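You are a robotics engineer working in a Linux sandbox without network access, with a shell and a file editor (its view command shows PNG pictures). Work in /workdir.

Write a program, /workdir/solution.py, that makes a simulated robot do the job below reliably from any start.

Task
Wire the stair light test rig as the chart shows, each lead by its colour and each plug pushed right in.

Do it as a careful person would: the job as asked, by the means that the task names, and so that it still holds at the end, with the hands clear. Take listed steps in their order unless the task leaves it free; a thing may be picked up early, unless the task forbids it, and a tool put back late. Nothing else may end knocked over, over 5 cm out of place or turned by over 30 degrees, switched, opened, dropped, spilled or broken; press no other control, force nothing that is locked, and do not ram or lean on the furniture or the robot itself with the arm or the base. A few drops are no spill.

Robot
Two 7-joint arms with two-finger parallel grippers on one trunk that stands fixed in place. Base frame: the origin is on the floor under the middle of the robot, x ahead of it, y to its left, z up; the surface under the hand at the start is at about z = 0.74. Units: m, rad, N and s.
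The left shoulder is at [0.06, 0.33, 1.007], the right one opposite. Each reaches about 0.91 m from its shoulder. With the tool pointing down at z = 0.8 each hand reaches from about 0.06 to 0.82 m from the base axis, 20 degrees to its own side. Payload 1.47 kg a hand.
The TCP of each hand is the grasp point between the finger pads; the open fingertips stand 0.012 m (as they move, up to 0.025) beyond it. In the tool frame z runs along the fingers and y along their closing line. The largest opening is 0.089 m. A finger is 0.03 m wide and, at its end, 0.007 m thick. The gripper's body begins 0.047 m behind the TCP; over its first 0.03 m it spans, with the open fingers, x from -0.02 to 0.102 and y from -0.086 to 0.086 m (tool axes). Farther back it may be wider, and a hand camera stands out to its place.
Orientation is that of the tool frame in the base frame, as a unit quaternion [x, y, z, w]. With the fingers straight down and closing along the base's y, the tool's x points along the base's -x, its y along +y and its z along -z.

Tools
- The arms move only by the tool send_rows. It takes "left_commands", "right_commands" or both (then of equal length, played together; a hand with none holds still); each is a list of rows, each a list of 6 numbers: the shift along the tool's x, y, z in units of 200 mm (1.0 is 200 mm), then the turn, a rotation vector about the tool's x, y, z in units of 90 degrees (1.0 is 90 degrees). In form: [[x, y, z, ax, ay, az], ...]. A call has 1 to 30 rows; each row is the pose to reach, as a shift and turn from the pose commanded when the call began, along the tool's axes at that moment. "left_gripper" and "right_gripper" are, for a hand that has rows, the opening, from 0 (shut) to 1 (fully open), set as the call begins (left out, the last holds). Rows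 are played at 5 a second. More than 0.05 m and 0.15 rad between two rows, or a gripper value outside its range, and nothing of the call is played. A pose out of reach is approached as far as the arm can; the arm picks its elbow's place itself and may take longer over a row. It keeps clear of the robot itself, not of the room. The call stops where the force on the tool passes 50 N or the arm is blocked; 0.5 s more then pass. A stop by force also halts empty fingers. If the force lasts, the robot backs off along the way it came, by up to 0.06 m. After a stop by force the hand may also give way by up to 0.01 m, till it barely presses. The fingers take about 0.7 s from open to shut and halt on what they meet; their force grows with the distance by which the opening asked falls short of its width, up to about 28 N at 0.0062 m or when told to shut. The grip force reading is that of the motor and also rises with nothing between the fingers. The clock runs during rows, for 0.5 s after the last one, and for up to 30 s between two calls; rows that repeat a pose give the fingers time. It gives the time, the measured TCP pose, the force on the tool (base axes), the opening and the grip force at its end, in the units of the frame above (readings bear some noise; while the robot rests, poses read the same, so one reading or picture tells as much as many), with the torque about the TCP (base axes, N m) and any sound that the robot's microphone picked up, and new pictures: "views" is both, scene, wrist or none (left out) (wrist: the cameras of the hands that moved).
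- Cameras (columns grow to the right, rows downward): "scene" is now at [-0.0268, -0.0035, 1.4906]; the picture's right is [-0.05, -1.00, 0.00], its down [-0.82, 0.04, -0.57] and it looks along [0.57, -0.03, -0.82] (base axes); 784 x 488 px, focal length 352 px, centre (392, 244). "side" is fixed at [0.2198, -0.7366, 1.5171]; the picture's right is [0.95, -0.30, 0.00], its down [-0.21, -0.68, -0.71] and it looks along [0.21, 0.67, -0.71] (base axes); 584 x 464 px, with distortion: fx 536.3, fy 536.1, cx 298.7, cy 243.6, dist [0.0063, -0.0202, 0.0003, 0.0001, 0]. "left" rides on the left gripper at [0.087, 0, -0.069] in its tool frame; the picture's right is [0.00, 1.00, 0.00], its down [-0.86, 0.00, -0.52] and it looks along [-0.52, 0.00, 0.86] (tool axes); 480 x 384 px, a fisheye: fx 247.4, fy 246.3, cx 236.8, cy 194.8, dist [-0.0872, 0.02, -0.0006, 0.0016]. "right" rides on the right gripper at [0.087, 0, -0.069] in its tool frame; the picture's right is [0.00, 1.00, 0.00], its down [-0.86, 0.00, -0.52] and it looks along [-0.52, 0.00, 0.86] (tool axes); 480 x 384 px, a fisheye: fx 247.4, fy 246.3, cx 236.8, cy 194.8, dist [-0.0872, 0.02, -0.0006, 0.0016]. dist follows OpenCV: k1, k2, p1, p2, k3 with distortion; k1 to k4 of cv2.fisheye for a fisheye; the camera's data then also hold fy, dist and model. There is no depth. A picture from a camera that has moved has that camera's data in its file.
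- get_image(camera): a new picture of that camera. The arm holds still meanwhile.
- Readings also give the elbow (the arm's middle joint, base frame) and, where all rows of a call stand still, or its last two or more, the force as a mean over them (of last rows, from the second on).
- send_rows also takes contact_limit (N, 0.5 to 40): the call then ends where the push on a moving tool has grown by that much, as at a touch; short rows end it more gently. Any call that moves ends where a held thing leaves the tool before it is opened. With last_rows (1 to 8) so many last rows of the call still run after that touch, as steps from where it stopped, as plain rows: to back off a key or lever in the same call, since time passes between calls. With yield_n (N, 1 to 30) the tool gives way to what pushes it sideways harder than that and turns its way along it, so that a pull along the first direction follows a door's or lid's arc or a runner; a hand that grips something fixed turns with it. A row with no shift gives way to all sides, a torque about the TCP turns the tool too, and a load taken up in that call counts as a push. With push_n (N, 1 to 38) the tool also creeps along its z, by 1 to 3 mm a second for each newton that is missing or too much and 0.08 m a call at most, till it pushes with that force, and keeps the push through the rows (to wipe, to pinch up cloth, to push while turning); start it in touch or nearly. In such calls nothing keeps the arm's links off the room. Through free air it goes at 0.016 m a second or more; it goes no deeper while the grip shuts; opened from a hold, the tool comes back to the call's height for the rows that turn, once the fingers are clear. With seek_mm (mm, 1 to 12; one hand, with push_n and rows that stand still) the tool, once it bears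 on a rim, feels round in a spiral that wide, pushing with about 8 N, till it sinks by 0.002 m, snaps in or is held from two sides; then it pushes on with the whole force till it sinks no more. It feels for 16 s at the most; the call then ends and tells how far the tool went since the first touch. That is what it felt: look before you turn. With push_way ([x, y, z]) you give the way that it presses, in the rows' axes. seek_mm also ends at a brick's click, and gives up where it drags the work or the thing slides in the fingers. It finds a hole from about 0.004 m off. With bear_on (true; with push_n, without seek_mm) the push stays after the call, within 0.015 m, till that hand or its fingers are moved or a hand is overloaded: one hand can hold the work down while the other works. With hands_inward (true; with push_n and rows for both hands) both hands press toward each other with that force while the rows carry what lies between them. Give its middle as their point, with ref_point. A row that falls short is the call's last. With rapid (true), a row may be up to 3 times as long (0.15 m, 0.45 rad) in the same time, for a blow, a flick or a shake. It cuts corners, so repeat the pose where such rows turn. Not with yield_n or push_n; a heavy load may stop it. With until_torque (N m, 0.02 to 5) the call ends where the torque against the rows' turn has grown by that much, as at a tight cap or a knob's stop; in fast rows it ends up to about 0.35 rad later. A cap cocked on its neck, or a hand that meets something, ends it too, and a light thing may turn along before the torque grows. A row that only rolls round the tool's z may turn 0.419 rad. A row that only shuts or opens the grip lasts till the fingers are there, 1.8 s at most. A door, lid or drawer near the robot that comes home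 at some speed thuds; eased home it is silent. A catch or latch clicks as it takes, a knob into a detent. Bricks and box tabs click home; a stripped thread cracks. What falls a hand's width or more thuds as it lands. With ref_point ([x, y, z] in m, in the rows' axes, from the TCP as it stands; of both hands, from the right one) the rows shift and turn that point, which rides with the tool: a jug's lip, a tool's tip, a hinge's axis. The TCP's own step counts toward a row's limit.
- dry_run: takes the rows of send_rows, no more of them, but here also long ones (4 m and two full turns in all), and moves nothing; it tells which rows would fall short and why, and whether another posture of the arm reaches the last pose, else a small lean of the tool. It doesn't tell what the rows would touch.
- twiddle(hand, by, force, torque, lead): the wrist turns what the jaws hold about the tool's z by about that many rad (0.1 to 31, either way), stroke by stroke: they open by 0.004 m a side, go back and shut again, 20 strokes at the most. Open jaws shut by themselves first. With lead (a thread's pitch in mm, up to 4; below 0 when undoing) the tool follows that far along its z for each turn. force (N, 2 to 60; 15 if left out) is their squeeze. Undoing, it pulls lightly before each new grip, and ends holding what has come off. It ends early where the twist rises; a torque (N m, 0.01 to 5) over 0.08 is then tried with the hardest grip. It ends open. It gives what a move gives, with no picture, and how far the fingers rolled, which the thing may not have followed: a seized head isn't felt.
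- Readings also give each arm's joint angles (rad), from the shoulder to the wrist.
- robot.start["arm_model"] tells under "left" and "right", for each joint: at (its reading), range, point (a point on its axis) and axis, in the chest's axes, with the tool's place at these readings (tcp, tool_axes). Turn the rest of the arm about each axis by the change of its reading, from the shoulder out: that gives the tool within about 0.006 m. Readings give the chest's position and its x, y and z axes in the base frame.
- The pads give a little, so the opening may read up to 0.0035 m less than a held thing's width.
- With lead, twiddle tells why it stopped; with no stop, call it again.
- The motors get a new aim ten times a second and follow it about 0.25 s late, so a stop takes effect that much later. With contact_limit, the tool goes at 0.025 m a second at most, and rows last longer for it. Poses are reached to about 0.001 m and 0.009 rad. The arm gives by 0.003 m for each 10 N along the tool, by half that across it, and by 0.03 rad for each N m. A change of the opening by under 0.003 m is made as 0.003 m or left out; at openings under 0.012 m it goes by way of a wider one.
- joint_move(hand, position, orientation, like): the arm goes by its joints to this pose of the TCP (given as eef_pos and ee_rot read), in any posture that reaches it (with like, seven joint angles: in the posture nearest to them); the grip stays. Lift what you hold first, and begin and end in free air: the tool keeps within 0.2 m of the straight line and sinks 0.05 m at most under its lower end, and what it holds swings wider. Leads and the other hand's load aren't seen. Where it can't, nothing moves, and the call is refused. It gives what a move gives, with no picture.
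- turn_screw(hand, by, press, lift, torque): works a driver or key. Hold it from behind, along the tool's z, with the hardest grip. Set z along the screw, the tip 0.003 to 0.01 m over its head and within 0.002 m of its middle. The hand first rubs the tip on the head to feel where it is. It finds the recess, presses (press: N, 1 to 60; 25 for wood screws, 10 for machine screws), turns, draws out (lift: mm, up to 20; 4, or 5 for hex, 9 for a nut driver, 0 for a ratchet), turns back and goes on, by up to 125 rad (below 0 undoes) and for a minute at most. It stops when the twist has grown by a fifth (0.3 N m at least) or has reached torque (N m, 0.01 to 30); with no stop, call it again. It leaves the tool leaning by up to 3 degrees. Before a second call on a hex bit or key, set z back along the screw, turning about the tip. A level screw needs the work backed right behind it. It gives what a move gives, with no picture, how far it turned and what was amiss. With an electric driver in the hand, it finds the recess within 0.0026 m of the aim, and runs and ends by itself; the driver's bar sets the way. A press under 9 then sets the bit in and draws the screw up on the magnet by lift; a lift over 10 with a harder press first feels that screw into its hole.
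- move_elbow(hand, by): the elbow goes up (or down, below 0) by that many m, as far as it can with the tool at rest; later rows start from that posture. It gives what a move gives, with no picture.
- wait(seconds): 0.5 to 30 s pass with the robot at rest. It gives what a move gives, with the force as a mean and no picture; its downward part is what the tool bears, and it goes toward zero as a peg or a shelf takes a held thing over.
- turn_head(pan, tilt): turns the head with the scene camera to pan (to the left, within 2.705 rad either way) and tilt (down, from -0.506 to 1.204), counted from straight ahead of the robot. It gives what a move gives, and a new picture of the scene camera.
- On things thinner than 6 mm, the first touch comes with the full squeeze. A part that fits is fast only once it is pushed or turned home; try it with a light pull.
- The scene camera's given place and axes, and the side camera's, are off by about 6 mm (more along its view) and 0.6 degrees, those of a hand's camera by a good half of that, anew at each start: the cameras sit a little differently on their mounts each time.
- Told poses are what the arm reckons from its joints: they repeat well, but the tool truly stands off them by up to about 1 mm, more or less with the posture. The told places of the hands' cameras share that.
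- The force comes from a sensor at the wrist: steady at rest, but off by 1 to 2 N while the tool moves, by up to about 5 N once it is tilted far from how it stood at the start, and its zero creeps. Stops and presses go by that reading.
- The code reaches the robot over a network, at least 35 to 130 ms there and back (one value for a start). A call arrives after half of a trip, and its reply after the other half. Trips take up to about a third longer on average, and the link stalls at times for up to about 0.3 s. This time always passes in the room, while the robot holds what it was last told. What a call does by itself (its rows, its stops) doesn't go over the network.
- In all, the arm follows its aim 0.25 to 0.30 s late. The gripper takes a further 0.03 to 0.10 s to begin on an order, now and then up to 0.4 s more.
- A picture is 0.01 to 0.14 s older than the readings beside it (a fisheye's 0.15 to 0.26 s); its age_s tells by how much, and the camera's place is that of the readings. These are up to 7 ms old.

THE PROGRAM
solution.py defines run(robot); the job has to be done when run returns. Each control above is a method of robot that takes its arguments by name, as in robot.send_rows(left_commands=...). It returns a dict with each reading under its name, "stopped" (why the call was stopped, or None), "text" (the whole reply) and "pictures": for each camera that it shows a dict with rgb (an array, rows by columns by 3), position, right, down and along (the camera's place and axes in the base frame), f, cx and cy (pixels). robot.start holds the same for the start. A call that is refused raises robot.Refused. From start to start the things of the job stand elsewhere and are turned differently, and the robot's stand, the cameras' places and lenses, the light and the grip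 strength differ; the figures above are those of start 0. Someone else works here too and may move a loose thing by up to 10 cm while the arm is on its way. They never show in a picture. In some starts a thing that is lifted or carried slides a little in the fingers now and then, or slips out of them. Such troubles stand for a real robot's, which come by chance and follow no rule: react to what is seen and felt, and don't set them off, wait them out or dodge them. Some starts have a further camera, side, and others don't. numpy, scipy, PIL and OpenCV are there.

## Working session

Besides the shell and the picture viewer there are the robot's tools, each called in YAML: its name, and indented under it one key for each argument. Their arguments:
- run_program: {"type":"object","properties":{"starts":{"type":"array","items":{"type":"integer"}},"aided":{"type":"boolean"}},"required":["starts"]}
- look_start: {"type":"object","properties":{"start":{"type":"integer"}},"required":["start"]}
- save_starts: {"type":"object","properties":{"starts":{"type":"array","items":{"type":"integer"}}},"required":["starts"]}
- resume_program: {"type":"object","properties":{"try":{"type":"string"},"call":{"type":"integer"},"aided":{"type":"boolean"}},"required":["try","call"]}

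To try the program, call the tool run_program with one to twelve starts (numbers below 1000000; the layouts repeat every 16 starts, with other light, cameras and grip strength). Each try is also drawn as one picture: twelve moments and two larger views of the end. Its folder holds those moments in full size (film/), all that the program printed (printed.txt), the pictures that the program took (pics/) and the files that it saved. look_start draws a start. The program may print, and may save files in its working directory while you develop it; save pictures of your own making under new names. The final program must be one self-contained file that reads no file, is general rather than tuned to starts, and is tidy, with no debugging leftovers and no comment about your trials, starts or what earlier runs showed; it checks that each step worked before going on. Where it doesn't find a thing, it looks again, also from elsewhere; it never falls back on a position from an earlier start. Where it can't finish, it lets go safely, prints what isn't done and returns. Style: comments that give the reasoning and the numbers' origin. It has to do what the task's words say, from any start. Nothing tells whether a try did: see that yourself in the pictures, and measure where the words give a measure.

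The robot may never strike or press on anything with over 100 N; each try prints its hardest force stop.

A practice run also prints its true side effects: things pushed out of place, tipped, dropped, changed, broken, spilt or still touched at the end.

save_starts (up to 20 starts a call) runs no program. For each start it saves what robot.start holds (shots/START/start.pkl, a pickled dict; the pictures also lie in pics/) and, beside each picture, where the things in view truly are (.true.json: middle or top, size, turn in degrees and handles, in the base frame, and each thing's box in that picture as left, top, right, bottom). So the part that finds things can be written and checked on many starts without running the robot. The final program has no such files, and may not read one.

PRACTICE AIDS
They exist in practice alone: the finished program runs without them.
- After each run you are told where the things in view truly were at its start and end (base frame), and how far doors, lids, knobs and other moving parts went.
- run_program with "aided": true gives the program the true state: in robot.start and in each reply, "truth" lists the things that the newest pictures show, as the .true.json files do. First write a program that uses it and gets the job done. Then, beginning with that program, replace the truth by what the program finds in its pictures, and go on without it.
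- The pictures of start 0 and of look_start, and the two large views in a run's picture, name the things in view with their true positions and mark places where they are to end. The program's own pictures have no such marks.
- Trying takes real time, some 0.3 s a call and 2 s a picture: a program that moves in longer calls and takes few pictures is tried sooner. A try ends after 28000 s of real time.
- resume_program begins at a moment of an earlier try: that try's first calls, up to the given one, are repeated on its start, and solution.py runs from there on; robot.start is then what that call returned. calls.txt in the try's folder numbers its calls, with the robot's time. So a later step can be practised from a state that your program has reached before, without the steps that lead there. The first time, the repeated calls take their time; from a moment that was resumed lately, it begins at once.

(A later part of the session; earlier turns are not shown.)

```bash
cd /workdir; cat src/70_job.py
```

```text
# -------------------------------------------------------------------- the job

# Enough for several mishaps, and few enough that a hopeless job comes to an end.
ROUNDS, SETBACKS_PER_LEAD, PRESSES_PER_PLUG = 20, 6, 4


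class Job:
    def __init__(self, robot):
        self.body = Body(robot)
        self.hands = [Hand(self.body, "left", 1), Hand(self.body, "right", -1)]
        self.head_error = None  # turns the head camera's frame of the rig into the calibrated one
        self.labels = {}
        self.chart = None       # the colour for each socket
        self.loose = {}         # colour: poses of its loose plugs, in the base frame
        self.laid_out = {}      # the same before any was touched
        self.filled = set()     # sockets that hold a plug
        self.snapped = set()    # sockets whose plug went right in and was not seen to stand out since
        self.misses = collections.Counter()    # by colour: vain attempts in a row to take its plug
        self.setbacks = collections.Counter()  # by colour: troubles of any kind
        self.presses = collections.Counter()   # by socket

    def other(self, hand):
        return self.hands[hand is self.hands[0]]

    def nearest_hand(self, point):
        return min(self.hands, key=lambda hand: hand.stretch(point))

    # ---- finding things

    def spot_rig(self):
        """The rig's frame as the head camera sees it."""
        for hand in self.hands:
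            hand.park(FULL_OPENING)
        last = self.body.rig if self.filled else None
        rig = find_rig(View(self.body.call("get_image", camera="scene")["pictures"]["scene"]), last)
        for pan, tilt in ((0.45, 0.8), (-0.45, 0.8), (0, 0.85)):
            rig = rig or find_rig(View(self.body.call("turn_head", pan=pan, tilt=tilt)["pictures"]["scene"]), last)
        if not rig:
            raise Trouble("the rig is nowhere to be seen")
        return rig

    def measure_up(self, back):
        """Calibrate the hands' cameras on the empty rig, from `back` farther off than usual."""
        self.body.rig = self.spot_rig()
        views = [[], []]
        for hand, own in zip(self.hands, views):
            # Two very different views tell a shifted camera from a tilted one.
            for x, y, z, yaw, lean in ((-0.10, 0.17, 0.11, 0.5, 0.15), (-0.12, 0.20, 0.20, 0, 0.05)):
                pose = Pose(np.array([x - back, hand.side * y, z]), attitude(hand.side * yaw, lean))
                hand.move(pose, pose)
                own.append(View(hand.picture()))
        rig, mounts = calibrate(views, self.body.rig) or (None, None)
        if not rig:
            raise Trouble("the hands' cameras don't show the sockets where the head camera does")
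        self.head_error, self.body.rig = rig @ self.body.rig.inverse(), rig
        for hand, mount in zip(self.hands, mounts):
            hand.mount = mount
        views = [hand.placed(view.picture) for hand, own in zip(self.hands, views) for view in own]
        self.labels = learn_labels(views)
        stash(self)  #DEV
        self.take_stock(views)
        self.laid_out = {colour: list(plugs) for colour, plugs in self.loose.items()}

    def study_chart(self):
        """Look over the rig at the chart, which is too small in the head camera's picture."""
        for y, yaw, z in ((0, 0, 0.36), (0.12, 0.25, 0.33), (-0.12, -0.25, 0.33), (0, 0, 0.42)):
            pose = Pose(np.array([0.04, y, z]), attitude(yaw, lean=0.7))
            hand = self.nearest_hand(pose.at)
            self.other(hand).park()
            hand.go(pose, pose)
            self.chart = read_chart(hand.look())
            if self.chart:
                return
        raise Trouble("the chart can't be read")

    def look(self, hand, slack=0.012):
        """A picture, and the rig's shift in it (or None), by which its frame is brought up to date."""
        view = hand.look()
        shift = rig_shift(view, self.labels, slack)
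        if shift:
            self.body.rig = self.body.rig @ shift.moved(-shift.at[2] * UP)
            view = hand.placed(view.picture)
        return view, shift

    def take_stock(self, views):
        """Note where the loose plugs lie; tell whether all were found."""
        for colour in COLOURS:
            sockets = {i for i, name in enumerate(self.chart or ()) if name == colour}
            # Once the work is begun, a plug may rest on other leads, or be in its socket half hidden.
            found = plugs_in_space(views, colour) if sockets - self.filled else []
            self.filled |= {i for i in sockets for plug in found if distance(plug.at, seated(i).at) < 0.01}
            taken = [seated(i).at for i in sockets & self.filled]
            flat = [fit for view in views for fit in view.loose_plugs(colour, taken)]
            plugs = []
            for plug in found + [plug for _, plug in sorted(flat, key=lambda fit: -fit[0])]:
                if all(distance(plug.at, at) > 0.02 for at in taken + [other.at for other in plugs]):
                    plugs.append(plug)
            self.loose[colour] = [self.body.rig @ plug for plug in plugs[:2 - len(taken)]]
            note("stock", colour, [mm(plug_row(p)) for p in plugs])  #DEV
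        return sum(map(len, self.loose.values())) + len(self.filled) == len(SOCKETS)

    def look_down(self, hand, x, y, slack=0.012):
        """A steep view from over the leads, and the rig's shift in it."""
        self.other(hand).park()
        pose = Pose(np.array([x, y, 0.16]), attitude(lean=0.08))
        hand.go(pose, pose, opening=FULL_OPENING)
        return self.look(hand, slack)

    def overview(self, x, spread, slack=0.012):
        """Such views all along the rig, each side by its own hand."""
        hands = sorted(self.hands, key=lambda hand: hand.pose.at[2])
        return [self.look_down(hand, x, hand.side * y, slack) for hand in hands for y in spread]

    def survey(self):
        """See anew where the rig stands, which plugs are in it and where the others lie."""
        rig = self.head_error @ self.spot_rig()
        note("head says", mm((self.body.rig.inverse() @ rig).numbers()))  #DEV
        if distance(rig.outward(SOCKETS), self.body.rig.outward(SOCKETS)).max() > 0.012:
            self.body.rig = rig
        views, shifts = zip(*self.overview(-0.05, (0.08, 0.24), slack=0.017))
        if not any(shifts):
            raise Trouble("the hands' cameras don't show the rig where the head camera does")
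        for socket, place in enumerate(SOCKETS):
            self.check_socket(socket, *sorted(views, key=lambda view: distance(view.pose.at, place))[:2])
        if not self.take_stock(views):
            self.take_stock([*views, *(view for view, _ in self.overview(-0.13, (0.02, 0.18, 0.34)))])

    def check_socket(self, socket, *views):
        """How far the plug stands out of its socket, or None if no view shows it; corrects the books."""
        self.filled.discard(socket)
        for view in views:
            match, plug = fit_plug([view], self.chart[socket], seated(socket), IN_A_SOCKET, REAR_RIM)
            gap = seated(socket).at[0] - plug.at[0] + 0.0015  # its shaded back looks that much shorter
            note("socket", self.chart[socket], round(match, 2), mm(gap))  #DEV
            # A plug matches by over 0.7. One that hangs by the tip of its pin is not counted as in.
            if match > 0.65 and gap < 0.011:
                self.filled.add(socket)
                if gap > 0.0032:  # the picture is good to 2 mm; before its snap, a plug stands out by 4 to 5
                    self.snapped.discard(socket)
                return gap
        return None

    def sight_plug(self, hand, colour, expected):
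        """Find a plug anew on the mat; gives the last view that shows it, and its pose."""
        plug, sightings = expected, []
        # From the side, from right behind and, while a cable or a finger hides it, from elsewhere.
        for count, (aside, rise) in enumerate(((0.06, 0), (0, 0), (-0.06, 0), (0.12, 0.04), (0, 0.08))):
            over = plug_pose([*plug.at, np.clip(heading(plug), -0.6, 0.6), 0])
            tool = over @ GRIP.moved(hand.side * aside * LEFT)
            tool.at = np.array([min(tool.at[0], -0.07), tool.at[1], TRAVEL_HEIGHT + rise])
            hand.go(tool, tool, opening=0.0)
            view, _ = self.look(hand)
            found = view.loose_plugs(colour, [seated(i).at for i in self.filled])
            note("found", [(round(float(m), 2), mm(plug_row(p))) for m, p in found], true_plugs(self.body, colour))  #DEV
            # Its twin lies 44 mm off, which outweighs any difference in how well the two match.
            sightings += [(match - 10 * distance(seen.at, expected.at), seen, view.picture) for match, seen in found]
            if sightings:
                plug = max(sightings, key=lambda sighting: sighting[0])[1]
                if count:
                    break
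        else:
            raise Trouble(f"the {colour} plug is not where it was")
        # The view from behind comes later; there a wrong height errs along the plug, where it matters least.
        seen, picture = [(seen, picture) for _, seen, picture in sightings if distance(seen.at, plug.at) < 0.028][-1]
        return hand.placed(picture), seen

    # ---- handling a plug

    def cables_near(self, colour, plug, view):
        """Points on the raised cables, and the loops through which this plug must not come up."""
        ends = collections.defaultdict(list)
        obstacles, loops = [], []
        for socket in self.filled:
            ends[self.chart[socket]].append(seated(socket).outward(CONE_END * AHEAD))
            obstacles += [SOCKETS[socket] - (x, y, 0) for x in (0, 0.02, 0.04) for y in (-BODY_RADIUS, BODY_RADIUS)]
        for name, points in ends.items():
            if len(points) == 2:
                loops.append(trace_cable(view, name, *points))
                obstacles += list(loops[-1])
            elif name == colour:  # near the loose plug, its own cable is down on the mat
                cable = trace_cable(view, name, *points, view.at_height(view.project(plug.at), LOOP_HEIGHT))
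                obstacles += list(cable[:-22])
        # One view doesn't tell a cable's height: it may sag to where the hovering fingertips are.
        obstacles += [view.at_height(view.project(point), 0.02) for loop in loops for point in loop[5:-5]]
        # Both plugs of a lead have to come up on the same side of a loop, or the two leads
        # are linked. One that lies far from its first place has been up already.
        firsts = self.body.rig.inward(np.reshape([first.at for first in self.laid_out[colour]], (-1, 3)))
        if (distance(firsts, plug.at) > 0.1).all():
            return obstacles, []
        return obstacles, [(loop, encloses(loop, firsts.mean(0))) for loop in loops]

    def fits(self, hand, tool, shift=0):
        """Whether a hand has room and reach for this pose, coming down `shift` from it."""
        return (clear_of_rig(tool) and clear_of_plugs(tool, self.filled)
                and hand.reaches(tool.moved(shift + 0.06 * UP), tool.moved(shift), tool))

    def fetch(self, plug, socket, drawing_out=False):
        """Take a plug and bring it clear of the cables; gives the hand, or None if neither can."""
        colour = self.chart[socket]
        hold, goals = (TAIL_GRIP, []) if drawing_out else (GRIP, [SOCKETS[socket]])

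        def strain(hand):  # rolling about the plug adds 6 cm to a hand's reach at the socket
            return max([hand.stretch(plug.at)] + [hand.stretch(goal) - 0.06 for goal in goals])

        for hand in sorted(self.hands, key=strain):
            if strain(hand) > REACH + 0.02:
                continue
            self.other(hand).park()
            if hand.tipped_over:
                hand.park()
            view, plug = self.sight_plug(hand, colour, plug)
            obstacles, loops = self.cables_near(colour, plug, view)
            aim = plug.at
            if drawing_out:  # toward the hand that is best placed for the socket, and into its reach
                way = (self.nearest_hand(SOCKETS[socket]).shoulder - plug.at) * (1, 1, 0)
                aim, loops = aim + unit(way) * np.clip(np.linalg.norm(way) - REACH + 0.025, 0.05, 0.1), []
            shift = way_in(plug, aim, obstacles, loops)
            note("way in", mm(shift))  #DEV
            tool = next((tool for tool in grips(plug, hold) if self.fits(hand, tool, shift)), None)
            if tool and (drawing_out or hand.pose_at_socket(socket)):
                break
        else:
            return None
        entry = tool.moved(shift + HOVER)
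        short = landing(view, colour, tool, shift)
        note("landing", mm(short))  #DEV
        hand.move(entry.moved(0.045 * UP))
        hand.move(entry, tool.moved(short + HOVER), step=0.005, contact_limit=TOUCH)
        hand.set_opening(PICK_OPENING)
        # A cable that is pushed aside may take the plug's own along, and so swing the plug.
        for _ in range(4):
            match, seen = hand.look().plug_near(colour, plug)
            x, y, _, yaw, _ = abs(plug_row(plug.inverse() @ seen))
            note("low", round(match, 2), mm(plug_row(plug.inverse() @ seen)))  #DEV
            if match < 0.45 or (x < 0.005 and y < 0.004 and yaw < 0.12):  # this view's scatter
                break
            tool = next((tool for tool in grips(seen, hold) if self.fits(hand, tool)), None)
            if not tool:
                raise Trouble(f"the {colour} plug swung out of the {hand.name} hand's reach")
            plug, short = seen, 0
            hand.move(tool.moved(HOVER), tool.moved(HOVER), contact_limit=TOUCH)
        hand.lower(tool.moved(short), tool)
        hand.set_opening(0.0)
        hand.look()  #DEV
        if not (hand.holds_plug() if hold is GRIP else hand.reading("width") > 0.001):
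            raise Trouble(f"the fingers shut to {1000 * hand.reading('width'):.0f} mm, not on the {colour} plug alone")
        hand.move(tool.moved(HOVER), entry, contact_limit=TOUCH)
        return hand

    def draw_out(self, plug, socket):
        """Draw a plug by its tail to where there is more room and reach; gives its new pose."""
        hand = self.fetch(plug, socket, drawing_out=True)
        if not hand:
            return self.lay_down(plug, self.chart[socket])
        plug = (hand.pose @ TAIL_GRIP.inverse()).at_height(BODY_RADIUS)
        hand.go(plug @ TAIL_GRIP, contact_limit=TOUCH)
        self.let_go(hand)
        return plug

    def lay_down(self, plug, colour):
        """Lift a plug by its cable, from wherever it is, and lay it on bare mat; gives its new pose."""
        hand = self.nearest_hand(plug.at)
        hand.park()
        x, y = min(plug.at[0] + 0.02, -0.05), plug.at[1]
        views = [self.look_down(hand, x - back, y + aside)[0] for back, aside in ((0, 0.08), (0, -0.08), (0.08, 0))]
        match, plug = fit_plug(views, colour, plug, IN_THE_AIR)
        if match < 0.4:
            raise Trouble(f"the {colour} plug is not where it was")
        cable = follow_cable(views, colour, plug)
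        clutter = np.vstack([SPACE[presence(views, name, SPACE) > 0.5] for name in COLOURS])
        itself = np.vstack([cable, plug.outward(np.outer(np.linspace(CONE_END, BODY_HALF, 9), AHEAD))])
        clutter = clutter[KDTree(itself).query(clutter)[0] > BODY_RADIUS + 0.002]
        tool, plug = next((way for way in pinches(cable, clutter) if self.fits(hand, way[0])), (None, None))
        if not tool:
            raise Trouble(f"the {hand.name} hand can't get at the {colour} plug")
        note("pinch", round(match, 2), mm(cable[::3]).tolist(), mm(tool.at), mm(plug_row(plug)))  #DEV
        hand.move(tool.at_height(TRAVEL_HEIGHT + 0.02), tool.moved(0.03 * UP), opening=PINCH_OPENING)
        hand.look()  #DEV
        hand.lower(tool)
        hand.set_opening(0.0)
        hand.look()  #DEV
        if not 0.001 < hand.reading("width") < 0.008:
            raise Trouble(f"the fingers shut to {1000 * hand.reading('width'):.0f} mm, not on the {colour} cable alone")
        # Backward first, in case the plug is hooked under something.
        drawn = tool.moved(0.015 * UP - 0.025 * plug.axes[:, 0])
        hand.move(drawn, drawn.at_height(TRAVEL_HEIGHT + 0.02), contact_limit=TOUCH)
        hand.look()  #DEV
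        place = bare_place(clutter, plug.at)
        note("bare", mm(place))  #DEV
        for share in (0, 0.4, 0.7, 1):  # turned toward the rig as far as the wrist goes
            laid = Pose(place, turn("z", share * heading(plug)))
            down = (laid @ plug.inverse() @ tool).at_height(GRIP.at[2] + BODY_RADIUS + 0.002)
            path = (down.at_height(TRAVEL_HEIGHT + 0.02), down)
            if hand.reaches(*path):
                break
        hand.go(*path, contact_limit=TOUCH)
        hand.look()  #DEV
        self.let_go(hand)
        return laid

    def insert(self, hand, socket):
        """Carry the held plug over the wired leads, put its pin into the socket and push."""
        colour = self.chart[socket]
        home = hand.pose_at_socket(socket)
        if not home:
            raise Trouble(f"the {hand.name} hand can't bring the {colour} plug to its socket")
        front = home.moved(-(PIN_LENGTH + 0.012) * AHEAD)
        hand.move(hand.pose.at_height(CARRY_HEIGHT), home.moved([-0.045, 0, 0.035]), front.moved(0.025 * UP), front,
                  contact_limit=TOUCH)
        # Looking from here, the arm's own error in this posture drops out.
        _, shift = self.look(hand)
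        note("front", true_plugs(self.body, colour), mm((hand.pose @ GRIP.inverse()).outward(0.003 * AHEAD)))  #DEV
        if not shift:  # a rolled gripper may hide the face
            aside = Pose(front.at + (-0.04, hand.side * 0.06, 0.035), attitude())
            hand.go(front.moved(0.03 * UP), aside, contact_limit=TOUCH)
            _, shift = self.look(hand)
            if not shift:
                raise Trouble("the rig is not where it was")
            hand.move(front.moved(0.03 * UP), front, contact_limit=TOUCH)
        if not hand.holds_plug():
            raise Trouble(f"the {colour} plug slipped out of the fingers")
        home = home.moved(0.7 * shift.at[2] * UP)  # a picture tells the height less well than the side
        snaps = self.body.snaps
        hand.go(home.moved(-(PIN_LENGTH + 0.004) * AHEAD), step=0.003, contact_limit=TOUCH)
        hand.go(home, step=0.0015, contact_limit=TOUCH)
        # A pin that meets the rim stops 16 mm short; in the hole it runs freely to 5 mm short.
        touch, halfway = hand.pose.at[0], home.at[0] - 0.011
        if touch < halfway:
            hand.press(AHEAD, 8, seek_mm=7)
            # A plug that has slid forward in the fingers is in its hole sooner.
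            if self.body.snaps == snaps and hand.pose.at[0] < min(halfway, touch + 0.0035):
                raise Trouble(f"the {colour} plug did not find its hole")
        self.filled.add(socket)
        self.snapped.discard(socket)
        if self.body.snaps == snaps:  # not held, the rig stays put up to 13 N in its middle and 8 N at its ends
            self.push(hand, home, 13 - 17 * abs(SOCKET_Y[socket]))
        if self.body.snaps > snaps:
            self.snapped.add(socket)
        self.let_go(hand)

    def push(self, hand, home, limit):
        """Push in small steps till the plug snaps or bears `limit` newtons, and ease off; tell whether it bore them."""
        snaps = self.body.snaps
        for _ in range(20):
            if self.body.snaps > snaps or -hand.force[0] > limit or hand.pose.at[0] > home.at[0] + 0.004:
                break
            # A pin jams under a sideways load, so the hand yields to that by the arm's
            # give, 0.3 mm a newton. It also makes up for its sag under each step's load.
            step = (0.002, 0, 0.0005) + 0.0003 * hand.force * (0, 1, 1)
            hand.go(Pose(hand.pose.at + step, home.axes))
        load = -hand.force[0]
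        hand.go(hand.pose.moved(-load * np.array([0.00035, 0, 0.00012])))  # or the sprung arm jumps on letting go
        return load > limit

    def steady(self, helper, socket):
        """Bear down on a bare place of the rig's top; tell whether the rig is held."""
        # As near the socket as leaves room for both grippers.
        spots = [y for y in BARE_Y[::-helper.side] if helper.side * (y - SOCKET_Y[socket]) > 0.19]
        for y, lean in itertools.product(spots, (0.35, 0.55, 0.7)):  # more lean, more reach
            axes = attitude(-helper.side * 0.35, lean)
            # The fingertips' lowest edge goes on the middle of the top.
            tool = Pose(np.array([0.028, y, RIG_HEIGHT]) - axes @ (0.015, 0, 0.025), axes)
            if helper.reaches(tool.moved(0.08 * UP), tool.moved(0.01 * AHEAD)):
                helper.move(tool.moved(0.08 * UP), tool.moved(0.012 * UP), opening=0.0)
                if not helper.go(tool.moved(-0.008 * UP), step=0.002, contact_limit=4)["stopped"]:
                    return False
                # Slanting toward the robot, it also takes a part of the plug's push directly.
                helper.press(unit(np.array([-0.4, 0.15 * helper.side, -1])), 32, bear_on=True)
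                return helper.force[2] > 15
        return False

    def press_home(self, socket):
        """Grip a half-seated plug anew and push it right in, while the other hand holds the rig."""
        colour = self.chart[socket]
        hand, helper = self.hands[::1 if SOCKET_Y[socket] > 0 else -1]
        # Push fits take up to 35 N, but on the flats the fingers slip at about 33 N. So every
        # other time they go on the cone, and slide 4 mm up to the plug's shoulder.
        hold, slack, force = ((GRIP, 0, 26), (TAIL_GRIP, 0.004, 35))[self.presses[socket] % 2]
        self.presses[socket] += 1
        home = (seated(socket) @ hold).moved(-0.005 * UP)  # with no mat in the way, they can go deeper
        over = (seated(socket) @ GRIP).moved([-0.015, 0, 0.08])
        helper.park()
        hand.move(over, over, opening=0.026)  # as wide as passes between two neighbours
        view, shift = self.look(hand)
        if not shift:
            raise Trouble("the rig is not where it was")
        gap = self.check_socket(socket, view)
        if gap is None:
            raise Trouble(f"the {colour} plug is no longer in its socket")
        tool = home.moved(-np.clip(gap, 0.003, 0.011) * AHEAD)
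        hand.move(tool.moved(0.035 * UP))
        hand.lower(tool)
        hand.set_opening(0.0)
        snaps = self.body.snaps
        if hand.reading("width") > 0.001 and self.steady(helper, socket):
            borne = self.push(hand, home.moved(slack * AHEAD), force)
            # One that bears the hardest push and then shows no gap was right in already.
            if self.body.snaps > snaps or (borne and hold is TAIL_GRIP):
                self.snapped.add(socket)
        helper.park()
        self.let_go(hand)
        if self.check_socket(socket, self.look(hand)[0]) is None or socket not in self.snapped:
            raise Trouble(f"the {colour} plug did not snap home")

    def let_go(self, hand):
        """Open the fingers a little and draw them up, feeling for any cable that has caught one."""
        hand.set_opening(np.clip(hand.reading("width") + 0.008, 0.024, FULL_OPENING))
        out = hand.pose.moved(-0.02 * hand.pose.axes[:, 2])
        among_cables = out.at[0] < -0.06
        high = out.at_height(0.2 if among_cables else TRAVEL_HEIGHT + 0.02)  # 0.2 m draws any loop taut
        # Twisting to and fro works it off, with pulls that stay too light to move the rig.
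        for pull, twist in itertools.product((3.5, TOUCH), (0, 0.5, -0.5, 0.9, -0.9)):
            twisted = Pose(out.at, turn("z", twist * among_cables) @ out.axes)
            if not hand.go(twisted, high, contact_limit=pull)["stopped"]:
                return
            hand.go(out, contact_limit=2 * TOUCH)
        raise Snagged(f"the {hand.name} hand is caught in a cable")

    def wire(self, plug, socket):
        """Take a loose plug and put it into its socket, or else back on the mat."""
        colour = self.chart[socket]
        self.loose[colour].sort(key=lambda other: distance(other.at, self.body.rig.outward(plug.at)))
        remedy = self.misses[colour] % 3
        self.misses[colour] += 1  # so it stays if this goes wrong
        # Only from the mat is a plug taken so exactly that its pin runs straight in.
        if plug.at[2] > BODY_RADIUS + 0.0022 or remedy == 2:
            plug = self.lay_down(plug, colour)
        elif remedy == 1:
            plug = self.draw_out(plug, socket)
        hand = self.fetch(plug, socket) or self.fetch(self.draw_out(plug, socket), socket)
        if not hand:
            raise Trouble(f"neither hand reaches both the {colour} plug and its socket")
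        del self.misses[colour]
        del self.loose[colour][0]
        source = hand.pose.moved(-HOVER)
        try:
            self.insert(hand, socket)
        except Trouble:
            if hand.reading("width") > 0.001 and socket not in self.filled:
                back = hand.pose.moved(min(-0.06 - hand.pose.at[0], 0) * AHEAD)
                # If a cable pulls at the hand, its going slack is a change of force as well.
                hand.go(back, back.at_height(CARRY_HEIGHT), source.at_height(CARRY_HEIGHT), source,
                        contact_limit=TOUCH + min(np.linalg.norm(hand.force), TOUCH))
            raise
        if self.check_socket(socket, self.look(hand)[0]) is None:
            raise Trouble(f"the {colour} plug did not stay in its socket")
        note("done", socket in self.snapped, true_plugs(self.body, colour))  #DEV

    # ---- the whole

    def next_task(self):
        """A loose plug (or None, if it is in already) and its socket; None if nothing is worth trying."""
        for socket in self.filled - self.snapped:
            if self.presses[socket] < PRESSES_PER_PLUG:
                return None, socket
        loose = {colour: [self.body.rig.inverse() @ plug for plug in plugs]
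                 for colour, plugs in self.loose.items() if self.setbacks[colour] < SETBACKS_PER_LEAD}
        return next_step(self.chart, loose, self.filled)

    def wire_all(self):
        for plug, socket in iter(self.next_task, None):
            note("=========", self.chart[socket], mm(plug.at) if plug else "press", mm(SOCKET_Y[socket]))  #DEV
            if plug is None:
                self.press_home(socket)
                continue
            try:
                self.wire(plug, socket)
            except Trouble:
                self.setbacks[self.chart[socket]] += 1
                raise

    def work(self):
        """After any trouble and at the end, look everything over and go on from what is seen."""
        for attempt in range(ROUNDS):
            try:
                if not self.labels:
                    self.measure_up(0.015 * (attempt % 3))
                if not self.chart:
                    self.study_chart()
                else:
                    self.survey()
                    if not self.next_task():
                        break
                self.wire_all()
            except Trouble as trouble:
                print(f"Looking again: {trouble}.")
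                note("TROUBLE", trouble)  #DEV
                for hand in self.hands:
                    if hand.pose.at[2] < 0.15:  # higher up, it is neither on the rig nor at a lead
                        hand.look()  #DEV
                        self.let_go(hand)
        for hand in self.hands:
            hand.park()

    def report(self):
        if not self.chart:
            print("Not done: nothing is wired, since the rig or its chart was not made out.")
            return
        for socket, colour in enumerate(self.chart):
            if socket not in self.filled & self.snapped:
                fault = "is not right in" if socket in self.filled else "is missing from"
                print(f"Not done: a {colour} plug {fault} socket {socket + 1} from the left.")
        print(f"{len(self.filled & self.snapped)} of {len(SOCKETS)} plugs are right in.")


def run(robot):
    job = Job(robot)
    try:
        job.work()
    except (Trouble, Snagged) as trouble:
        print(f"Stopping: {trouble}.")
    job.report()
```

```bash
cd /workdir; cat src/60_plan.py src/40_plugs.py
```

```text
# ------------------------------------------------------------------- planning

def first_move(plugs, sockets):
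    """The plug and the socket with which to go on with a lead.

    The first plug is carried away from the other, never over it: if each passed over
    the other, the cable would twist into a curl that can snare a finger. It goes to the
    farther socket unless that is over 0.24 m off, where the cable swings the other round.
    """
    if len(plugs) == 1:
        return plugs[0], min(sockets, key=lambda i: distance(SOCKETS[i], plugs[0].at))
    moves = []
    for (plug, other), socket in itertools.product(itertools.permutations(plugs), sockets):
        gap = (SOCKET_Y[socket] - other.at[1]) * np.sign(plug.at[1] - other.at[1])
        moves.append(((gap > 0, gap if gap < 0.24 else -gap), plug, socket))
    return max(moves, key=lambda move: move[0])[1:]


def next_step(chart, loose, filled):
    """The plug and socket to do next, or None; `loose` lists the plugs of each colour.

    A wired lead stands out in a loop over the row of loose plugs. The leads go in the
    order in which these loops hinder least. Each is finished before the next is begun,
    so that the cables don't plait.
    """
    sockets = {colour: [i for i, name in enumerate(chart) if name == colour and i not in filled] for colour in loose}
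    colours = [colour for colour in loose if sockets[colour] and loose[colour]]

    @functools.cache
    def hindrance(over, under):
        ends = SOCKET_Y[sockets[over]]
        depths = np.ptp(ends) / 2 - abs(ends.mean() - [plug.at[1] for plug in loose[under]])
        # Over the row a loop is about 30 mm narrower on each side than at the sockets. Worst
        # is one plug inside it and one outside; least, one right under its cable.
        return (0, 3, 1)[(depths > 0.03).sum()] + 0.2 * (abs(depths) <= 0.03).sum()

    def cost(order):  # squared, since two loops over one lead are worse than one over each of two
        return sum(sum(hindrance(over, under) for over in order[:i]) ** 2 for i, under in enumerate(order))

    begun = [colour for colour in colours if len(sockets[colour]) == 1]
    order = begun or min(itertools.permutations(colours), key=cost)
    return first_move(loose[order[0]], sockets[order[0]]) if order else None


def trace_cable(view, colour, *ends):
    """Points along a raised cable: the way between its two ends that keeps most to its colour."""
    x, y = np.meshgrid(np.arange(CONE_END - BODY_HALF, -0.24, -0.003), np.arange(-0.39, 0.39, 0.003))
    points = np.stack([x, y, np.full(x.shape, LOOP_HEIGHT)], -1).reshape(-1, 3)
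    ink = sample(cv2.dilate(view.ink(colour), np.ones((3, 3))), view.project(points))
    cost = np.where(view.frames(points), 1 / (0.03 + ink), 3)  # out of the picture it may run anywhere
    a, b = KDTree(points).query_pairs(0.007, output_type="ndarray").T
    steps = coo_matrix(((cost[a] + cost[b]) * distance(points[a], points[b]), (a, b)), 2 * cost.shape)
    first, last = (distance(points, end).argmin() for end in ends)
    _, before = dijkstra(steps, directed=False, indices=last, return_predecessors=True)
    path = [first]
    while path[-1] != last:
        path.append(before[path[-1]])
    return points[path]


def encloses(loop, point):
    """Whether a point lies between a wired lead and the rig."""
    outline = np.vstack([loop[0] * LEFT, loop, loop[-1] * LEFT])[:, :2]
    return cv2.pointPolygonTest(outline.astype(np.float32), point[:2].tolist(), False) > 0


def way_in(plug, aim, obstacles, loops):
    """The shift from a plug to a place near `aim` where the fingers can come down, and go up with it.

    Between there and the plug they slide low over the mat and push any cable aside.
    `loops` holds wired leads, each with whether the place should be inside it.
    """
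    level = turn("z", heading(plug))
    obstacles = np.reshape(obstacles, (-1, 3))

    def merit(place):
        # Fingers and plug together cover from 23 mm behind its middle to the pin's tip.
        gaps = abs((obstacles - place) @ level - 0.005 * AHEAD)[:, :2] - (0.028, BODY_RADIUS)
        room = gaps.max(1).min(initial=0.008)  # that much is plenty
        links = sum(encloses(loop, place) != inside for loop, inside in loops)
        # A millimetre of room is worth ten of sliding; not to link two leads, sixty.
        return 10 * room - distance(place, aim) - 0.06 * links

    offsets = np.arange(-16, 17) * 0.004
    places = [aim + (x, y, 0) for x in offsets for y in offsets]
    tool = (plug @ GRIP).moved(-plug.at)
    return max((place for place in places if place[0] < -0.04 and clear_of_rig(tool.moved(place))),
               key=merit, default=aim) - plug.at


def landing(view, colour, tool, shift):
    """The shift along a plug at which the open fingers go down to the mat, to slide on to `tool`.

    A low cable is then pushed aside and not pinned under a fingertip, where it may stick.
    The fingers come by the way in, `shift`, and don't overshoot.
    """
    soles = tool.outward(np.array([(x, side * (PICK_OPENING / 2 + y), z) for x in np.arange(-0.02, 0.021, 0.002)
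                                   for side in (1, -1) for y in (0, 0.004, 0.008) for z in (0.008, 0.015, 0.022)]))
    along = unit(-tool.axes[:, 0] * (1, 1, 0))
    # Over this range the fingers still straddle the plug's body.
    choices = [along * length for length in np.arange(-0.016, 0.033, 0.004)
               if length * (along @ shift) >= 0 and clear_of_rig(tool.moved(along * length))]
    # A cable across one sole covers a twentieth of all, which outweighs the longest slide.
    return max(choices, default=np.zeros(3), key=lambda choice: (
        sample(view.clear_part(colour), view.project(soles + choice)).mean() - np.linalg.norm(choice)))


def bare_place(clutter, near):
    """A place on the mat, about `near`, with room for a plug that points at the rig and 7 cm of its cable."""
    places = np.array([(x, near[1] + y, BODY_RADIUS) for x in np.arange(-0.16, -0.06, 0.005)
                       for y in np.arange(-0.12, 0.121, 0.005) if abs(near[1] + y) < 0.35])
    lead = places[:, None] + np.outer(np.arange(-0.09, 0.03, 0.005), AHEAD)
    room = KDTree(clutter[:, :2]).query(lead[..., :2])[0].min(1)
    # 25 mm of room take in the open fingers, and each is worth ten of carrying.
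    return places[(10 * room.clip(max=0.025) - distance(places, near)).argmax()]


# ---------------------------------------------------------- plugs in pictures

def plug_pose(row):
    """A plug's frame from x, y, z, yaw and pitch: mid-body, with x toward the pin."""
    return Pose(np.array(row[:3]), turn("z", row[3]) @ turn("y", row[4]))


def seated(socket):
    """The pose of a plug that is right in."""
    return Pose(SOCKETS[socket] - BODY_HALF * AHEAD, np.eye(3))


def heading(pose):
    return np.arctan2(pose.axes[1, 0], pose.axes[0, 0])


def plug_row(pose):
    return np.r_[pose.at, heading(pose), -np.arcsin(pose.axes[2, 0])]


def plug_rim():
    """A plug's outline, one half and then the other: place on its axis, radius, angle round it."""
    side = [(s, BODY_RADIUS, 0) for s in np.linspace(-0.014, 0.014, 5)]
    front = [(BODY_HALF, BODY_RADIUS, a) for a in np.radians([35, 55, 78])]
    shoulder = [(-BODY_HALF, BODY_RADIUS, a) for a in np.radians([-20, -32])]
    half = np.array(side + front + shoulder + [(-0.024, 0.0035, 0), (-0.032, CABLE_RADIUS, 0)])
    return np.vstack([half, half * (1, 1, -1) + (0, 0, np.pi)]).T


RIM = plug_rim()
REAR_RIM = RIM[:, RIM[0] < -0.01]  # all of a seated plug that shows against the mat
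# How unsure x, y, z, yaw and pitch are when a plug's pose is refined.
ON_THE_MAT = (0.002, 0.002, 0, 0.1, 0)
IN_THE_AIR = (0.002, 0.002, 0.002, 0.1, 0.1)
IN_A_SOCKET = (0.003, 0.001, 0, 0.02, 0)
# Where a lead may lie before the rig, as points a little closer together than a cable is thick.
SPACE = np.moveaxis(np.mgrid[-0.3:-0.008:0.003, -0.45:0.45:0.003, 0.004:0.07:0.003], 0, -1)


class HandView(View):
    """A hand camera's picture, placed in the rig's frame, that can tell the leads' colours."""

    def __init__(self, picture, pose, tool, opening):
        super().__init__(picture, pose)
        self.tool = tool
        pixels = np.indices(self.rgb.shape[1::-1]).T
        rays, ground = self.rays(pixels), self.at_height(pixels, 0)
        self.scene = self.shows(self.pose.at + rays)
        self.ground = self.scene & (rays[..., 2] < 0) & (ground[..., 0] < 0)
        mat = self.ground & (ground[..., 0] > -0.26) & (abs(ground[..., 1]) < 0.37)
        # The grey mat tells the colour of the light.
        smooth = cv2.GaussianBlur(self.rgb, (0, 0), 0.7)
        grey = np.median(smooth[mat], 0) if mat.sum() > 500 else np.ones(3)
        balanced = (smooth * grey.mean() / grey).astype(np.float32)
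        self.hue, self.saturation, _ = cv2.split(cv2.cvtColor(balanced, cv2.COLOR_RGB2HSV))
        # Shadows vary, so white and black are told against the grey ground round about.
        # All else is overlaid with a chequerboard, which leaves the median as it is.
        brightness = balanced.mean(2).clip(1, 254)
        around = np.where(self.ground & (self.saturation < 0.25), brightness, pixels.sum(2) % 2 * 255)
        around = cv2.medianBlur(around.astype(np.uint8), 101)
        self.shade = brightness / np.where(around % 255, around, grey.mean())
        # Scaled so that, in light or shadow, they step up by about 1 from the mat to a plug.
        self.tones = {"white": np.log(balanced.min(2) + 5) / 0.25, "black": -np.log(balanced.max(2) + 5) / 0.7}
        self.inks, self.clear_parts = {}, {}
        self.fingers = np.zeros(brightness.shape, np.uint8)
        for side in (1, -1):  # as boxes that thicken from the tip up
            corners = [(x, side * (opening / 2 + y), z) for x in (-0.016, 0.016)
                       for y, z in ((0, 0.025), (0.008, 0.025), (0, -0.03), (0.021, -0.03))]
            pixels = self.project(tool.outward(np.array(corners))).round().astype(np.int32)
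            cv2.fillConvexPoly(self.fingers, cv2.convexHull(pixels), 1)

    def frames(self, points):
        """Whether points lie within the picture and the fisheye's circle."""
        pixels = self.project(points)
        return ((unit(points - self.pose.at) @ self.pose.axes[:, 2] > np.cos(1.11))
                & (pixels >= 0).all(-1) & (pixels < self.rgb.shape[1::-1]).all(-1))

    def shows(self, points):
        """Whether points are in the picture, on the near side of the line of sight past the fingertips."""
        return self.frames(points) & ((points - self.pose.at) @ self.tool.axes @ (1, 0, 0.72) > 0)

    def ink(self, colour):
        """For each pixel, from 0 to 1, how well it shows a lead of this colour."""
        if colour not in self.inks:
            if colour == "white":
                ink = ramp(self.shade, 1.05, 1.3) * ramp(self.saturation, 0.35, 0.2)
            elif colour == "black":
                ink = ramp(self.shade, 0.72, 0.42) * ramp(self.saturation, 0.5, 0.3)
            else:
                hue = cv2.cvtColor(np.float32([[COLOURS[colour]]]), cv2.COLOR_RGB2HSV)[0, 0, 0]
                # Red, orange and yellow lie about 28 degrees of hue apart.
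                ink = ramp(abs((self.hue - hue + 180) % 360 - 180), 18, 10) * ramp(self.saturation, 0.25, 0.6)
            self.inks[colour] = ink.astype(np.float32)
        return self.inks[colour]

    def clear_part(self, colour):
        """For each pixel, 1 unless a finger or another lead may hide this colour there."""
        if colour not in self.clear_parts:
            # White counts only beyond the mat's brightest patches; black is too like a plug's shadow.
            others = np.any([self.ink(name) > (0.95 if name == "white" else 0.6)
                             for name in COLOURS if name not in (colour, "black")], 0)
            self.clear_parts[colour] = 1 - cv2.dilate(others | self.fingers, np.ones((3, 3))).astype(np.float32)
        return self.clear_parts[colour]

    def plug_match(self, colour, rows, rim=RIM):
        """For each plug pose, up to 1: the colour is inside the outline and not outside it."""
        place, radius, angle = rim
        middle = rows[:, None, :3]
        axis = (turn("z", rows[:, 3]) @ turn("y", rows[:, 4]))[:, None, :, 0]
        sight = unit(middle - self.pose.at)
        side = unit(np.cross(sight, axis))
        lengthwise = np.cross(side, sight)
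        over = np.cross(axis, side)
        over *= np.sign((over * lengthwise).sum(-1, keepdims=True))
        cos, sin = np.cos(angle)[:, None], np.sin(angle)[:, None]
        rim = middle + axis * place[:, None] + radius[:, None] * (side * cos + over * sin)
        out = side * cos + lengthwise * sin
        margins = np.array([[-0.0022, -0.0007], [0.0022, 0.0007]])[..., None, None, None]
        pixels = self.project(rim + margins * out)
        inside, outside = sample(self.tones.get(colour, self.ink(colour)), pixels)
        clear = sample(self.clear_part(colour), pixels).min(0)
        steps = (inside - outside).clip(-1, 1)
        # A cable gives one edge of a body as well; only a body gives the opposite one too.
        opposite = np.roll(steps + 1 - clear, len(place) // 2, axis=2)
        steps = (steps + np.minimum(steps, opposite)) / 2
        return (steps * clear).mean((0, 2)) / (0.35 + 0.65 * clear.mean((0, 2)))

    def plug_near(self, colour, plug):
        """Match and pose of a plug that may have swung or slid a little on the mat."""
        slides = np.arange(-0.02, 0.021, 0.002)
        moves = np.array(list(itertools.product(slides, slides, [0], np.arange(-1.05, 1.1, 0.15), [0])))
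        rows = plug_row(plug) + moves
        start = rows[(self.plug_match(colour, rows) - 4 * np.linalg.norm(moves[:, :2], axis=1)).argmax()]
        return max((fit_plug([self], colour, pose, ON_THE_MAT) for pose in (plug, plug_pose(start))), key=lambda fit: fit[0])

    def loose_plugs(self, colour, seated):
        """Match and pose of each plug of this colour in view, but for those at the `seated` places."""
        x, y = np.meshgrid(np.arange(-0.42, -0.004, 0.001), np.arange(-0.52, 0.52, 0.001))
        ground = np.stack([x, y, np.full(x.shape, BODY_RADIUS)], -1)
        pixels = self.project(ground)
        clear = self.clear_part(colour) * self.ground
        inked, seen = (cv2.GaussianBlur(sample(image, pixels), (0, 0), 4) for image in (self.ink(colour) * clear, clear))
        # Over that spread a body, 14 mm wide, is nearly all colour and a 4 mm cable under half.
        share = inked / (seen + 0.1) * (distance(ground, self.pose.at) < 2.3 * self.pose.at[2])  # not too aslant
        _, _, _, middles = cv2.connectedComponentsWithStats(
            ((share > 0.45) & (share == cv2.dilate(share, np.ones((21, 21))))).astype(np.uint8))
        found = []
        for col, row in middles[1:].astype(int):
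            middle = ground[row, col]
            if any(distance(self.at_height(self.project(at), BODY_RADIUS), middle) < 0.02 for at in seated):
                continue
            starts = np.array([[*(middle + turn("z", yaw) @ (x, y, 0)), yaw, 0] for yaw in np.arange(-3, 3.1, 0.2)
                               for x in np.arange(-0.012, 0.013, 0.004) for y in (-0.003, 0, 0.003)])
            start = starts[self.plug_match(colour, starts).argmax()]
            # With its cable hidden a plug looks much the same reversed; most point at the rig.
            fits = [fit_plug([self], colour, plug_pose(start + (0, 0, 0, yaw, 0)), ON_THE_MAT) for yaw in (0, np.pi)]
            found.append(max(fits, key=lambda fit: fit[0] + 0.04 * np.cos(heading(fit[1]))))
        found.sort(key=lambda fit: -fit[0])
        return [(match, plug) for i, (match, plug) in enumerate(found)
                if match > 0.5 and plug.at[0] < -0.004 and self.shows(plug.outward(np.outer([-0.03, 0.022], AHEAD))).all()
                and all(np.linalg.norm(plug.at - other.at) > 0.013 for _, other in found[:i])]


def fit_plug(views, colour, plug, spread, rim=RIM):
    """Match and refined pose of a plug."""
    def score(rows):
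        return np.mean([view.plug_match(colour, rows, rim) for view in views], 0)

    row, match = climb(score, plug_row(plug), np.array(spread) + 1e-9)
    return match, plug_pose(row)


def presence(views, colour, points):
    """From 0 to 1, how well the views agree that a lead of this colour passes through each point."""
    votes, voters = 0, 0.5  # so that one view alone can't make it sure
    for view in views:
        pixels = view.project(points)
        # From 0.4 m off, a cable is under 3 pixels wide.
        weight = sample(view.clear_part(colour) * view.scene, pixels) * ramp(distance(points, view.pose.at), 0.4, 0.28)
        votes, voters = votes + weight * sample(view.ink(colour), pixels), voters + weight
    return (votes / voters) ** 2


def plugs_in_space(views, colour):
    """Poses of the plugs of this colour, best first, also of those that rest on other leads."""
    solid = gaussian_filter(presence(views, colour, SPACE), 1.3)  # over 4 mm, which tells a body from a cable
    peaks = (solid > 0.3) & (solid == maximum_filter(solid, 9)) & (SPACE[..., 0] < -0.01)  # not the face itself
    found = []
    for middle in SPACE[peaks][np.argsort(-solid[peaks])[:10]]:
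        near = sorted(views, key=lambda view: distance(view.pose.at, middle) - view.shows(middle))[:4]
        near = [view for view in near if view.shows(middle)] or near
        starts = np.array([[*(middle + turn("z", yaw) @ (x, 0, 0)), yaw, pitch] for yaw in np.arange(-3, 3.1, 0.2)
                           for pitch in np.arange(-0.6, 0.7, 0.3) for x in np.arange(-0.008, 0.009, 0.004)])
        start = starts[np.sum([view.plug_match(colour, starts) for view in near], 0).argmax()]
        found.append(fit_plug(near, colour, plug_pose(start), IN_THE_AIR))
    # Between its letters a pale panel looks somewhat like a white plug.
    least = 0.65 if colour == "white" else 0.45
    return [plug for match, plug in sorted(found, key=lambda fit: -fit[0]) if match > least]


def follow_cable(views, colour, plug):
    """Points 5 mm apart on up to 9 cm of a plug's cable. It is stiff, so it runs straight on at a crossing."""
    share = np.linspace(0, 1, 19)[:, None]

    def course(rows):  # three terms each for its bend to the side and upward
        bends = share ** (1, 2, 3) @ rows.reshape(-1, 3, 2) @ np.array([LEFT, UP])
        return plug.outward((CONE_END - 0.09 * share) * AHEAD + bends)

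    best, _ = climb(lambda rows: presence(views, colour, course(rows)).mean(1), np.zeros(6), np.full(6, 0.012), 16, 600)
    points = course(best)[0]
    lost = (presence(views, colour, points) < 0.3) & (share[:, 0] > 0.2)  # the first 2 cm go by the plug
    return points[lost.cumsum() == 0]
```

```bash
cd /workdir; cat dev/L dev/K; sed -n 872,884p runs/019_start145/log.txt | cut -c1-260; echo ....; sed -n 940,950p runs/019_start145/log.txt | cut -c1-260; echo ...; sed -n 490,501p runs/019_start158/log.txt | cut -c1-260
```

```text
#!/bin/bash
# compact log view: L run from to
sed -n "$2,$3p" /workdir/runs/$1/log.txt | grep -v "get_image" | grep -v "every row is in reach" | grep -v "# stock" | sed -E 's/ w=[0-9]+ / /; s/ T=\[[^]]*\]//; s/array|np.float64//g; s/; the commanded pose is now the measured one//; s/ \(the readings are from after the stop\)//; s/ \(1 is at the shoulder\)//; s/ +/ /g; s/, / /g; s/ g=[0-9.]+//; s/.contact_limit.: /cl/' | cut -c1-${4:-260}
#!/bin/bash
# kept pictures between two log lines: K run from to
sed -n "$2,$3p" /workdir/runs/$1/log.txt | grep get_image | sed -E 's/^c([0-9]+) .*/\1/' | while read n; do ls /workdir/runs/$1/k$(printf %03d $n)_* 2>/dev/null; done
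  # dry right every row is in reach
  # dry right every row is in reach
  # landing [-4.   0.3 -0. ]
c424 t=806.7 w=1538 fetch<wire R n=1 at=[-167. -41.8 90.5] r=[0.001 0.001 -0.077] F=[-1.6, -0.1, 0.2] T=[0.0, -0.24, 0.02] w=0.0 g=22.7 q=[-0.5 0.5 1. 2.1 -0.9 0.7 -2. ]   
c425 t=809.3 w=1539 fetch<wire R n=10 at=[-171.1 -41.7 46.6] r=[0. -0.001 -0.069] F=[-1.4, -0.3, 0.1] T=[0.02, -0.2, 0.02] w=0.0 g=23.2 q=[-0.4 0.6 0.9 2.2 -1. 0.6 -1.9] {'contact_limit': 6}  
c426 t=810.9 w=1540 set_opening<fetch R n=2 at=[-171.1 -41.7 46.6] r=[0. -0.001 -0.069] F=[-1.2, -0.5, 0.2] T=[0.07, -0.17, 0.03] w=28.0 g=0.0 q=[-0.4 0.6 0.9 2.2 -1. 0.6 -1.9]   
c427 t=810.9 w=1541 fetch<wire get_image   
  # low 0.64 [ 3.8  0.6  0.  -0.  -0. ]
c428 t=813.4 w=1546 lower<fetch R n=8 at=[-170.8 -40.7 32.3] r=[0.004 0.001 -0.064] F=[-2.6, -0.6, 3.5] T=[0.05, -0.18, 0.03] w=28.0 g=0.0 q=[-0.4 0.6 0.9 2.2 -1.1 0.6 -1.8] {'contact_limit': 6} stopped in row 8 (right hand): the force on the tool changed by a
  # TROUBLE the right hand's fingers came down on something
c429 t=813.4 w=1547 work<_run_code get_image   
c430 t=814.7 w=1551 set_opening<let_go R n=2 at=[-170.4 -41.3 31.3] r=[0.006 -0.001 -0.066] F=[-0.2, -1.1, 2.8] T=[0.03, -0.21, 0.0] w=36.1 g=0.1 q=[-0.4 0.6 0.9 2.2 -1.1 0.6 -1.8]   
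c431 t=822.0 w=1558 let_go<work R n=5 at=[-175. -39.5 198.9] r=[0. 0.001 -0.069] F=[-1.8, -0.2, -0.2] T=[0.03, -0.27, 0.03] w=36.1 g=0.0 q=[-0.9 0.2 1.4 2.1 -0.5 0.8 -2.3] {'contact_limit': 3.5}  
....
  # way in [-45.7 -20.2   0. ]
  # dry right every row is in reach
  # landing [ 0. -0.  0.]
c448 t=856.7 w=1595 fetch<draw_out R n=2 at=[-242.7 -60.3 91.2] r=[0.002 -0.003 -0.065] F=[-1.4, -0.6, -0.4] T=[0.06, -0.21, 0.04] w=0.0 g=20.5 q=[-0.9 0.3 1.4 2.4 -0.9 0.6 -1.9]   
c449 t=861.5 w=1598 fetch<draw_out R n=21 at=[-196.1 -40.8 46.1] r=[0.001 -0.001 -0.068] F=[-1.4, -0.7, -0.1] T=[0.09, -0.21, 0.04] w=0.0 g=20.1 q=[-0.5 0.6 1. 2.2 -1.1 0.6 -1.8] {'contact_limit': 6}  
c450 t=862.9 w=1599 set_opening<fetch R n=2 at=[-196.1 -40.8 46.2] r=[0.001 -0.001 -0.068] F=[-1.4, -0.9, 0.1] T=[0.11, -0.2, 0.05] w=28.0 g=0.1 q=[-0.5 0.6 1. 2.2 -1.1 0.6 -1.8]   
c451 t=862.9 w=1600 fetch<draw_out get_image   
  # low 0.71 [ -0.3  -1.2   0.  -24.8   0. ]
c452 t=865.2 w=1606 lower<fetch R n=7 at=[-196.2 -39.3 32.8] r=[0.002 0.001 -0.06 ] F=[-1.6, -1.0, 1.9] T=[0.08, -0.18, 0.03] w=28.0 g=0.1 q=[-0.5 0.6 1. 2.2 -1.2 0.6 -1.8] {'contact_limit': 6} stopped in row 7 (right hand): the force on the tool changed by as
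  # TROUBLE the right hand's fingers came down on something
c453 t=865.2 w=1606 work<_run_code get_image   
...
  # way in [0. 0. 0.]
  # dry right every row is in reach
  # dry right every row is in reach
  # landing [31.9 -3.   0. ]
c274 t=510.6 w=990 fetch<wire R n=1 at=[-89.3 -51. 91.5] r=[0.002 0.001 -0.096] F=[-0.4, 1.0, 0.2] T=[-0.12, -0.06, -0.02] w=0.0 g=22.6 q=[-0.4 0.6 0.9 2. -0.9 0.8 -2. ]   
c275 t=514.7 w=993 fetch<wire R n=17 at=[-57.6 -54. 46.1] r=[0.002 0.003 -0.096] F=[-0.2, 0.5, -0.1] T=[-0.07, -0.03, 0.0] w=0.0 g=22.7 q=[-0.4 0.7 0.8 1.9 -1. 0.7 -2. ] {'contact_limit': 6}  
c276 t=515.9 w=993 set_opening<fetch R n=2 at=[-57.5 -54. 46.1] r=[-0.008 0.003 -0.097] F=[-0.1, 0.8, -0.4] T=[-0.11, -0.04, -0.01] w=27.9 g=0.1 q=[-0.4 0.7 0.8 1.9 -1. 0.7 -1.9]   
c277 t=515.9 w=994 fetch<wire get_image   
  # low 0.86 [ 1.1 -0.7  0.  -2.3 -0. ]
c278 t=520.3 w=1005 lower<fetch R n=17 at=[-83. -52. 31.3] r=[0.008 -0.003 -0.093] F=[-1.3, -1.1, 2.9] T=[0.03, -0.05, 0.04] w=27.5 g=0.1 q=[-0.4 0.7 0.8 2. -1.1 0.7 -1.9] {'contact_limit': 6} stopped in row 17 (right hand): the force on the tool changed by as
  # TROUBLE the right hand's fingers came down on something
c279 t=520.3 w=1006 work<_run_code get_image   
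```

```bash
cd /workdir; cat dev/log.py; ls runs/019_start145 | head -20; ls runs/019_start145 | wc -l
```

```text
import pickle as _pk, time as _time, re as _re, sys as _sys
_T0 = _time.time(); _N = [0, 0, 0.0]
np.set_printoptions(precision=4, suppress=True, linewidth=250)
def note(*a):
    with open("log.txt", "a") as f: print("  #", *a, file=f)
def mm(v): return (np.asarray(v) * 1000).round(1)
def _caller():
    f = _sys._getframe(2); names = []
    while f and len(names) < 6:
        if f.f_code.co_name not in ("call", "send", "move", "picture", "look", "<module>", "run", "go"): names.append(f.f_code.co_name)
        f = f.f_back
    return "<".join(names[:2])
def log_call(body, control, args, reply):
    _N[0] += 1
    if "time" in reply: _N[2] = reply["time"]
    s = f"c{_N[0]} t={_N[2]:.1f} w={_time.time()-_T0:.0f} {_caller()} {control if control!='send_rows' else ''}"
    for h in ("left", "right"):
        if h + "_commands" in args or args.get("hand") == h:
            P = body.rig.inverse() @ Pose(np.array(reply[h + "_eef_pos"]), Rotation.from_quat(reply[h + "_ee_rot"]).as_matrix())
            s += f" {h[0].upper()} n={len(args.get(h+'_commands',[]))} at={mm(P.at)} r={Rotation.from_matrix(P.axes@attitude().T).as_rotvec().round(3)} F={reply[h+'_force']} T={reply[h+'_wrist_torque']} w={reply[h+'_width']*1000:.1f} g={reply[h+'_grip_force']} q={np.round(reply[h+'_joint angles'],1)}"
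    extra = [l for l in reply["text"].split("\n") if not _re.match(r"(stops so far|\w+ joints allow|time|left_|right_|chest|head |picture|left:|right:|scene:|side:)", l) and l.strip()]
    with open("log.txt", "a") as f: print(_re.sub(r"\[ +", "[", _re.sub(r" +", " ", s)), {k: v for k, v in args.items() if "commands" not in k and "gripper" not in k and k not in ("camera", "push_way")} or "", reply.get("stopped") or "", " | ".join(extra)[:400] if control != "get_image" else "", file=f)
def keep(hand, view):
    _N[1] += 1
    _pk.dump(dict(view.picture, pose=view.pose.numbers(), tool=view.tool.numbers(), rig=hand.body.rig.numbers(), width=float(hand.reading("width")), truth=hand.body.state.get("truth")), open(f"k{_N[0]:03d}_{hand.name[0]}_{_caller().split('<')[0]}.pkl", "wb"))
def true_plugs(body, colour):
    return [mm(body.rig.inward(np.array(t["centre"]))) for t in body.state.get("truth") or [] if t["name"] == colour + " plug"]
def stash(job):
    _pk.dump(dict(labels=job.labels, mounts=[h.mount.numbers() for h in job.hands], rig=job.body.rig.numbers()), open("stash.pkl", "wb"))
calls.txt
film.png
k016_r_study_chart.pkl
k018_r_sight_plug.pkl
k020_r_sight_plug.pkl
k024_r_fetch.pkl
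k027_r_fetch.pkl
k033_r__chaotic.pkl
k035_r_insert.pkl
k036_r_work.pkl
k043_r_look_down.pkl
k045_r_look_down.pkl
k048_l_look_down.pkl
k050_l_look_down.pkl
k053_r_sight_plug.pkl
k055_r_sight_plug.pkl
k059_r_fetch.pkl
k062_r_fetch.pkl
k065_r_insert.pkl
k071_r_wire.pkl
269
```

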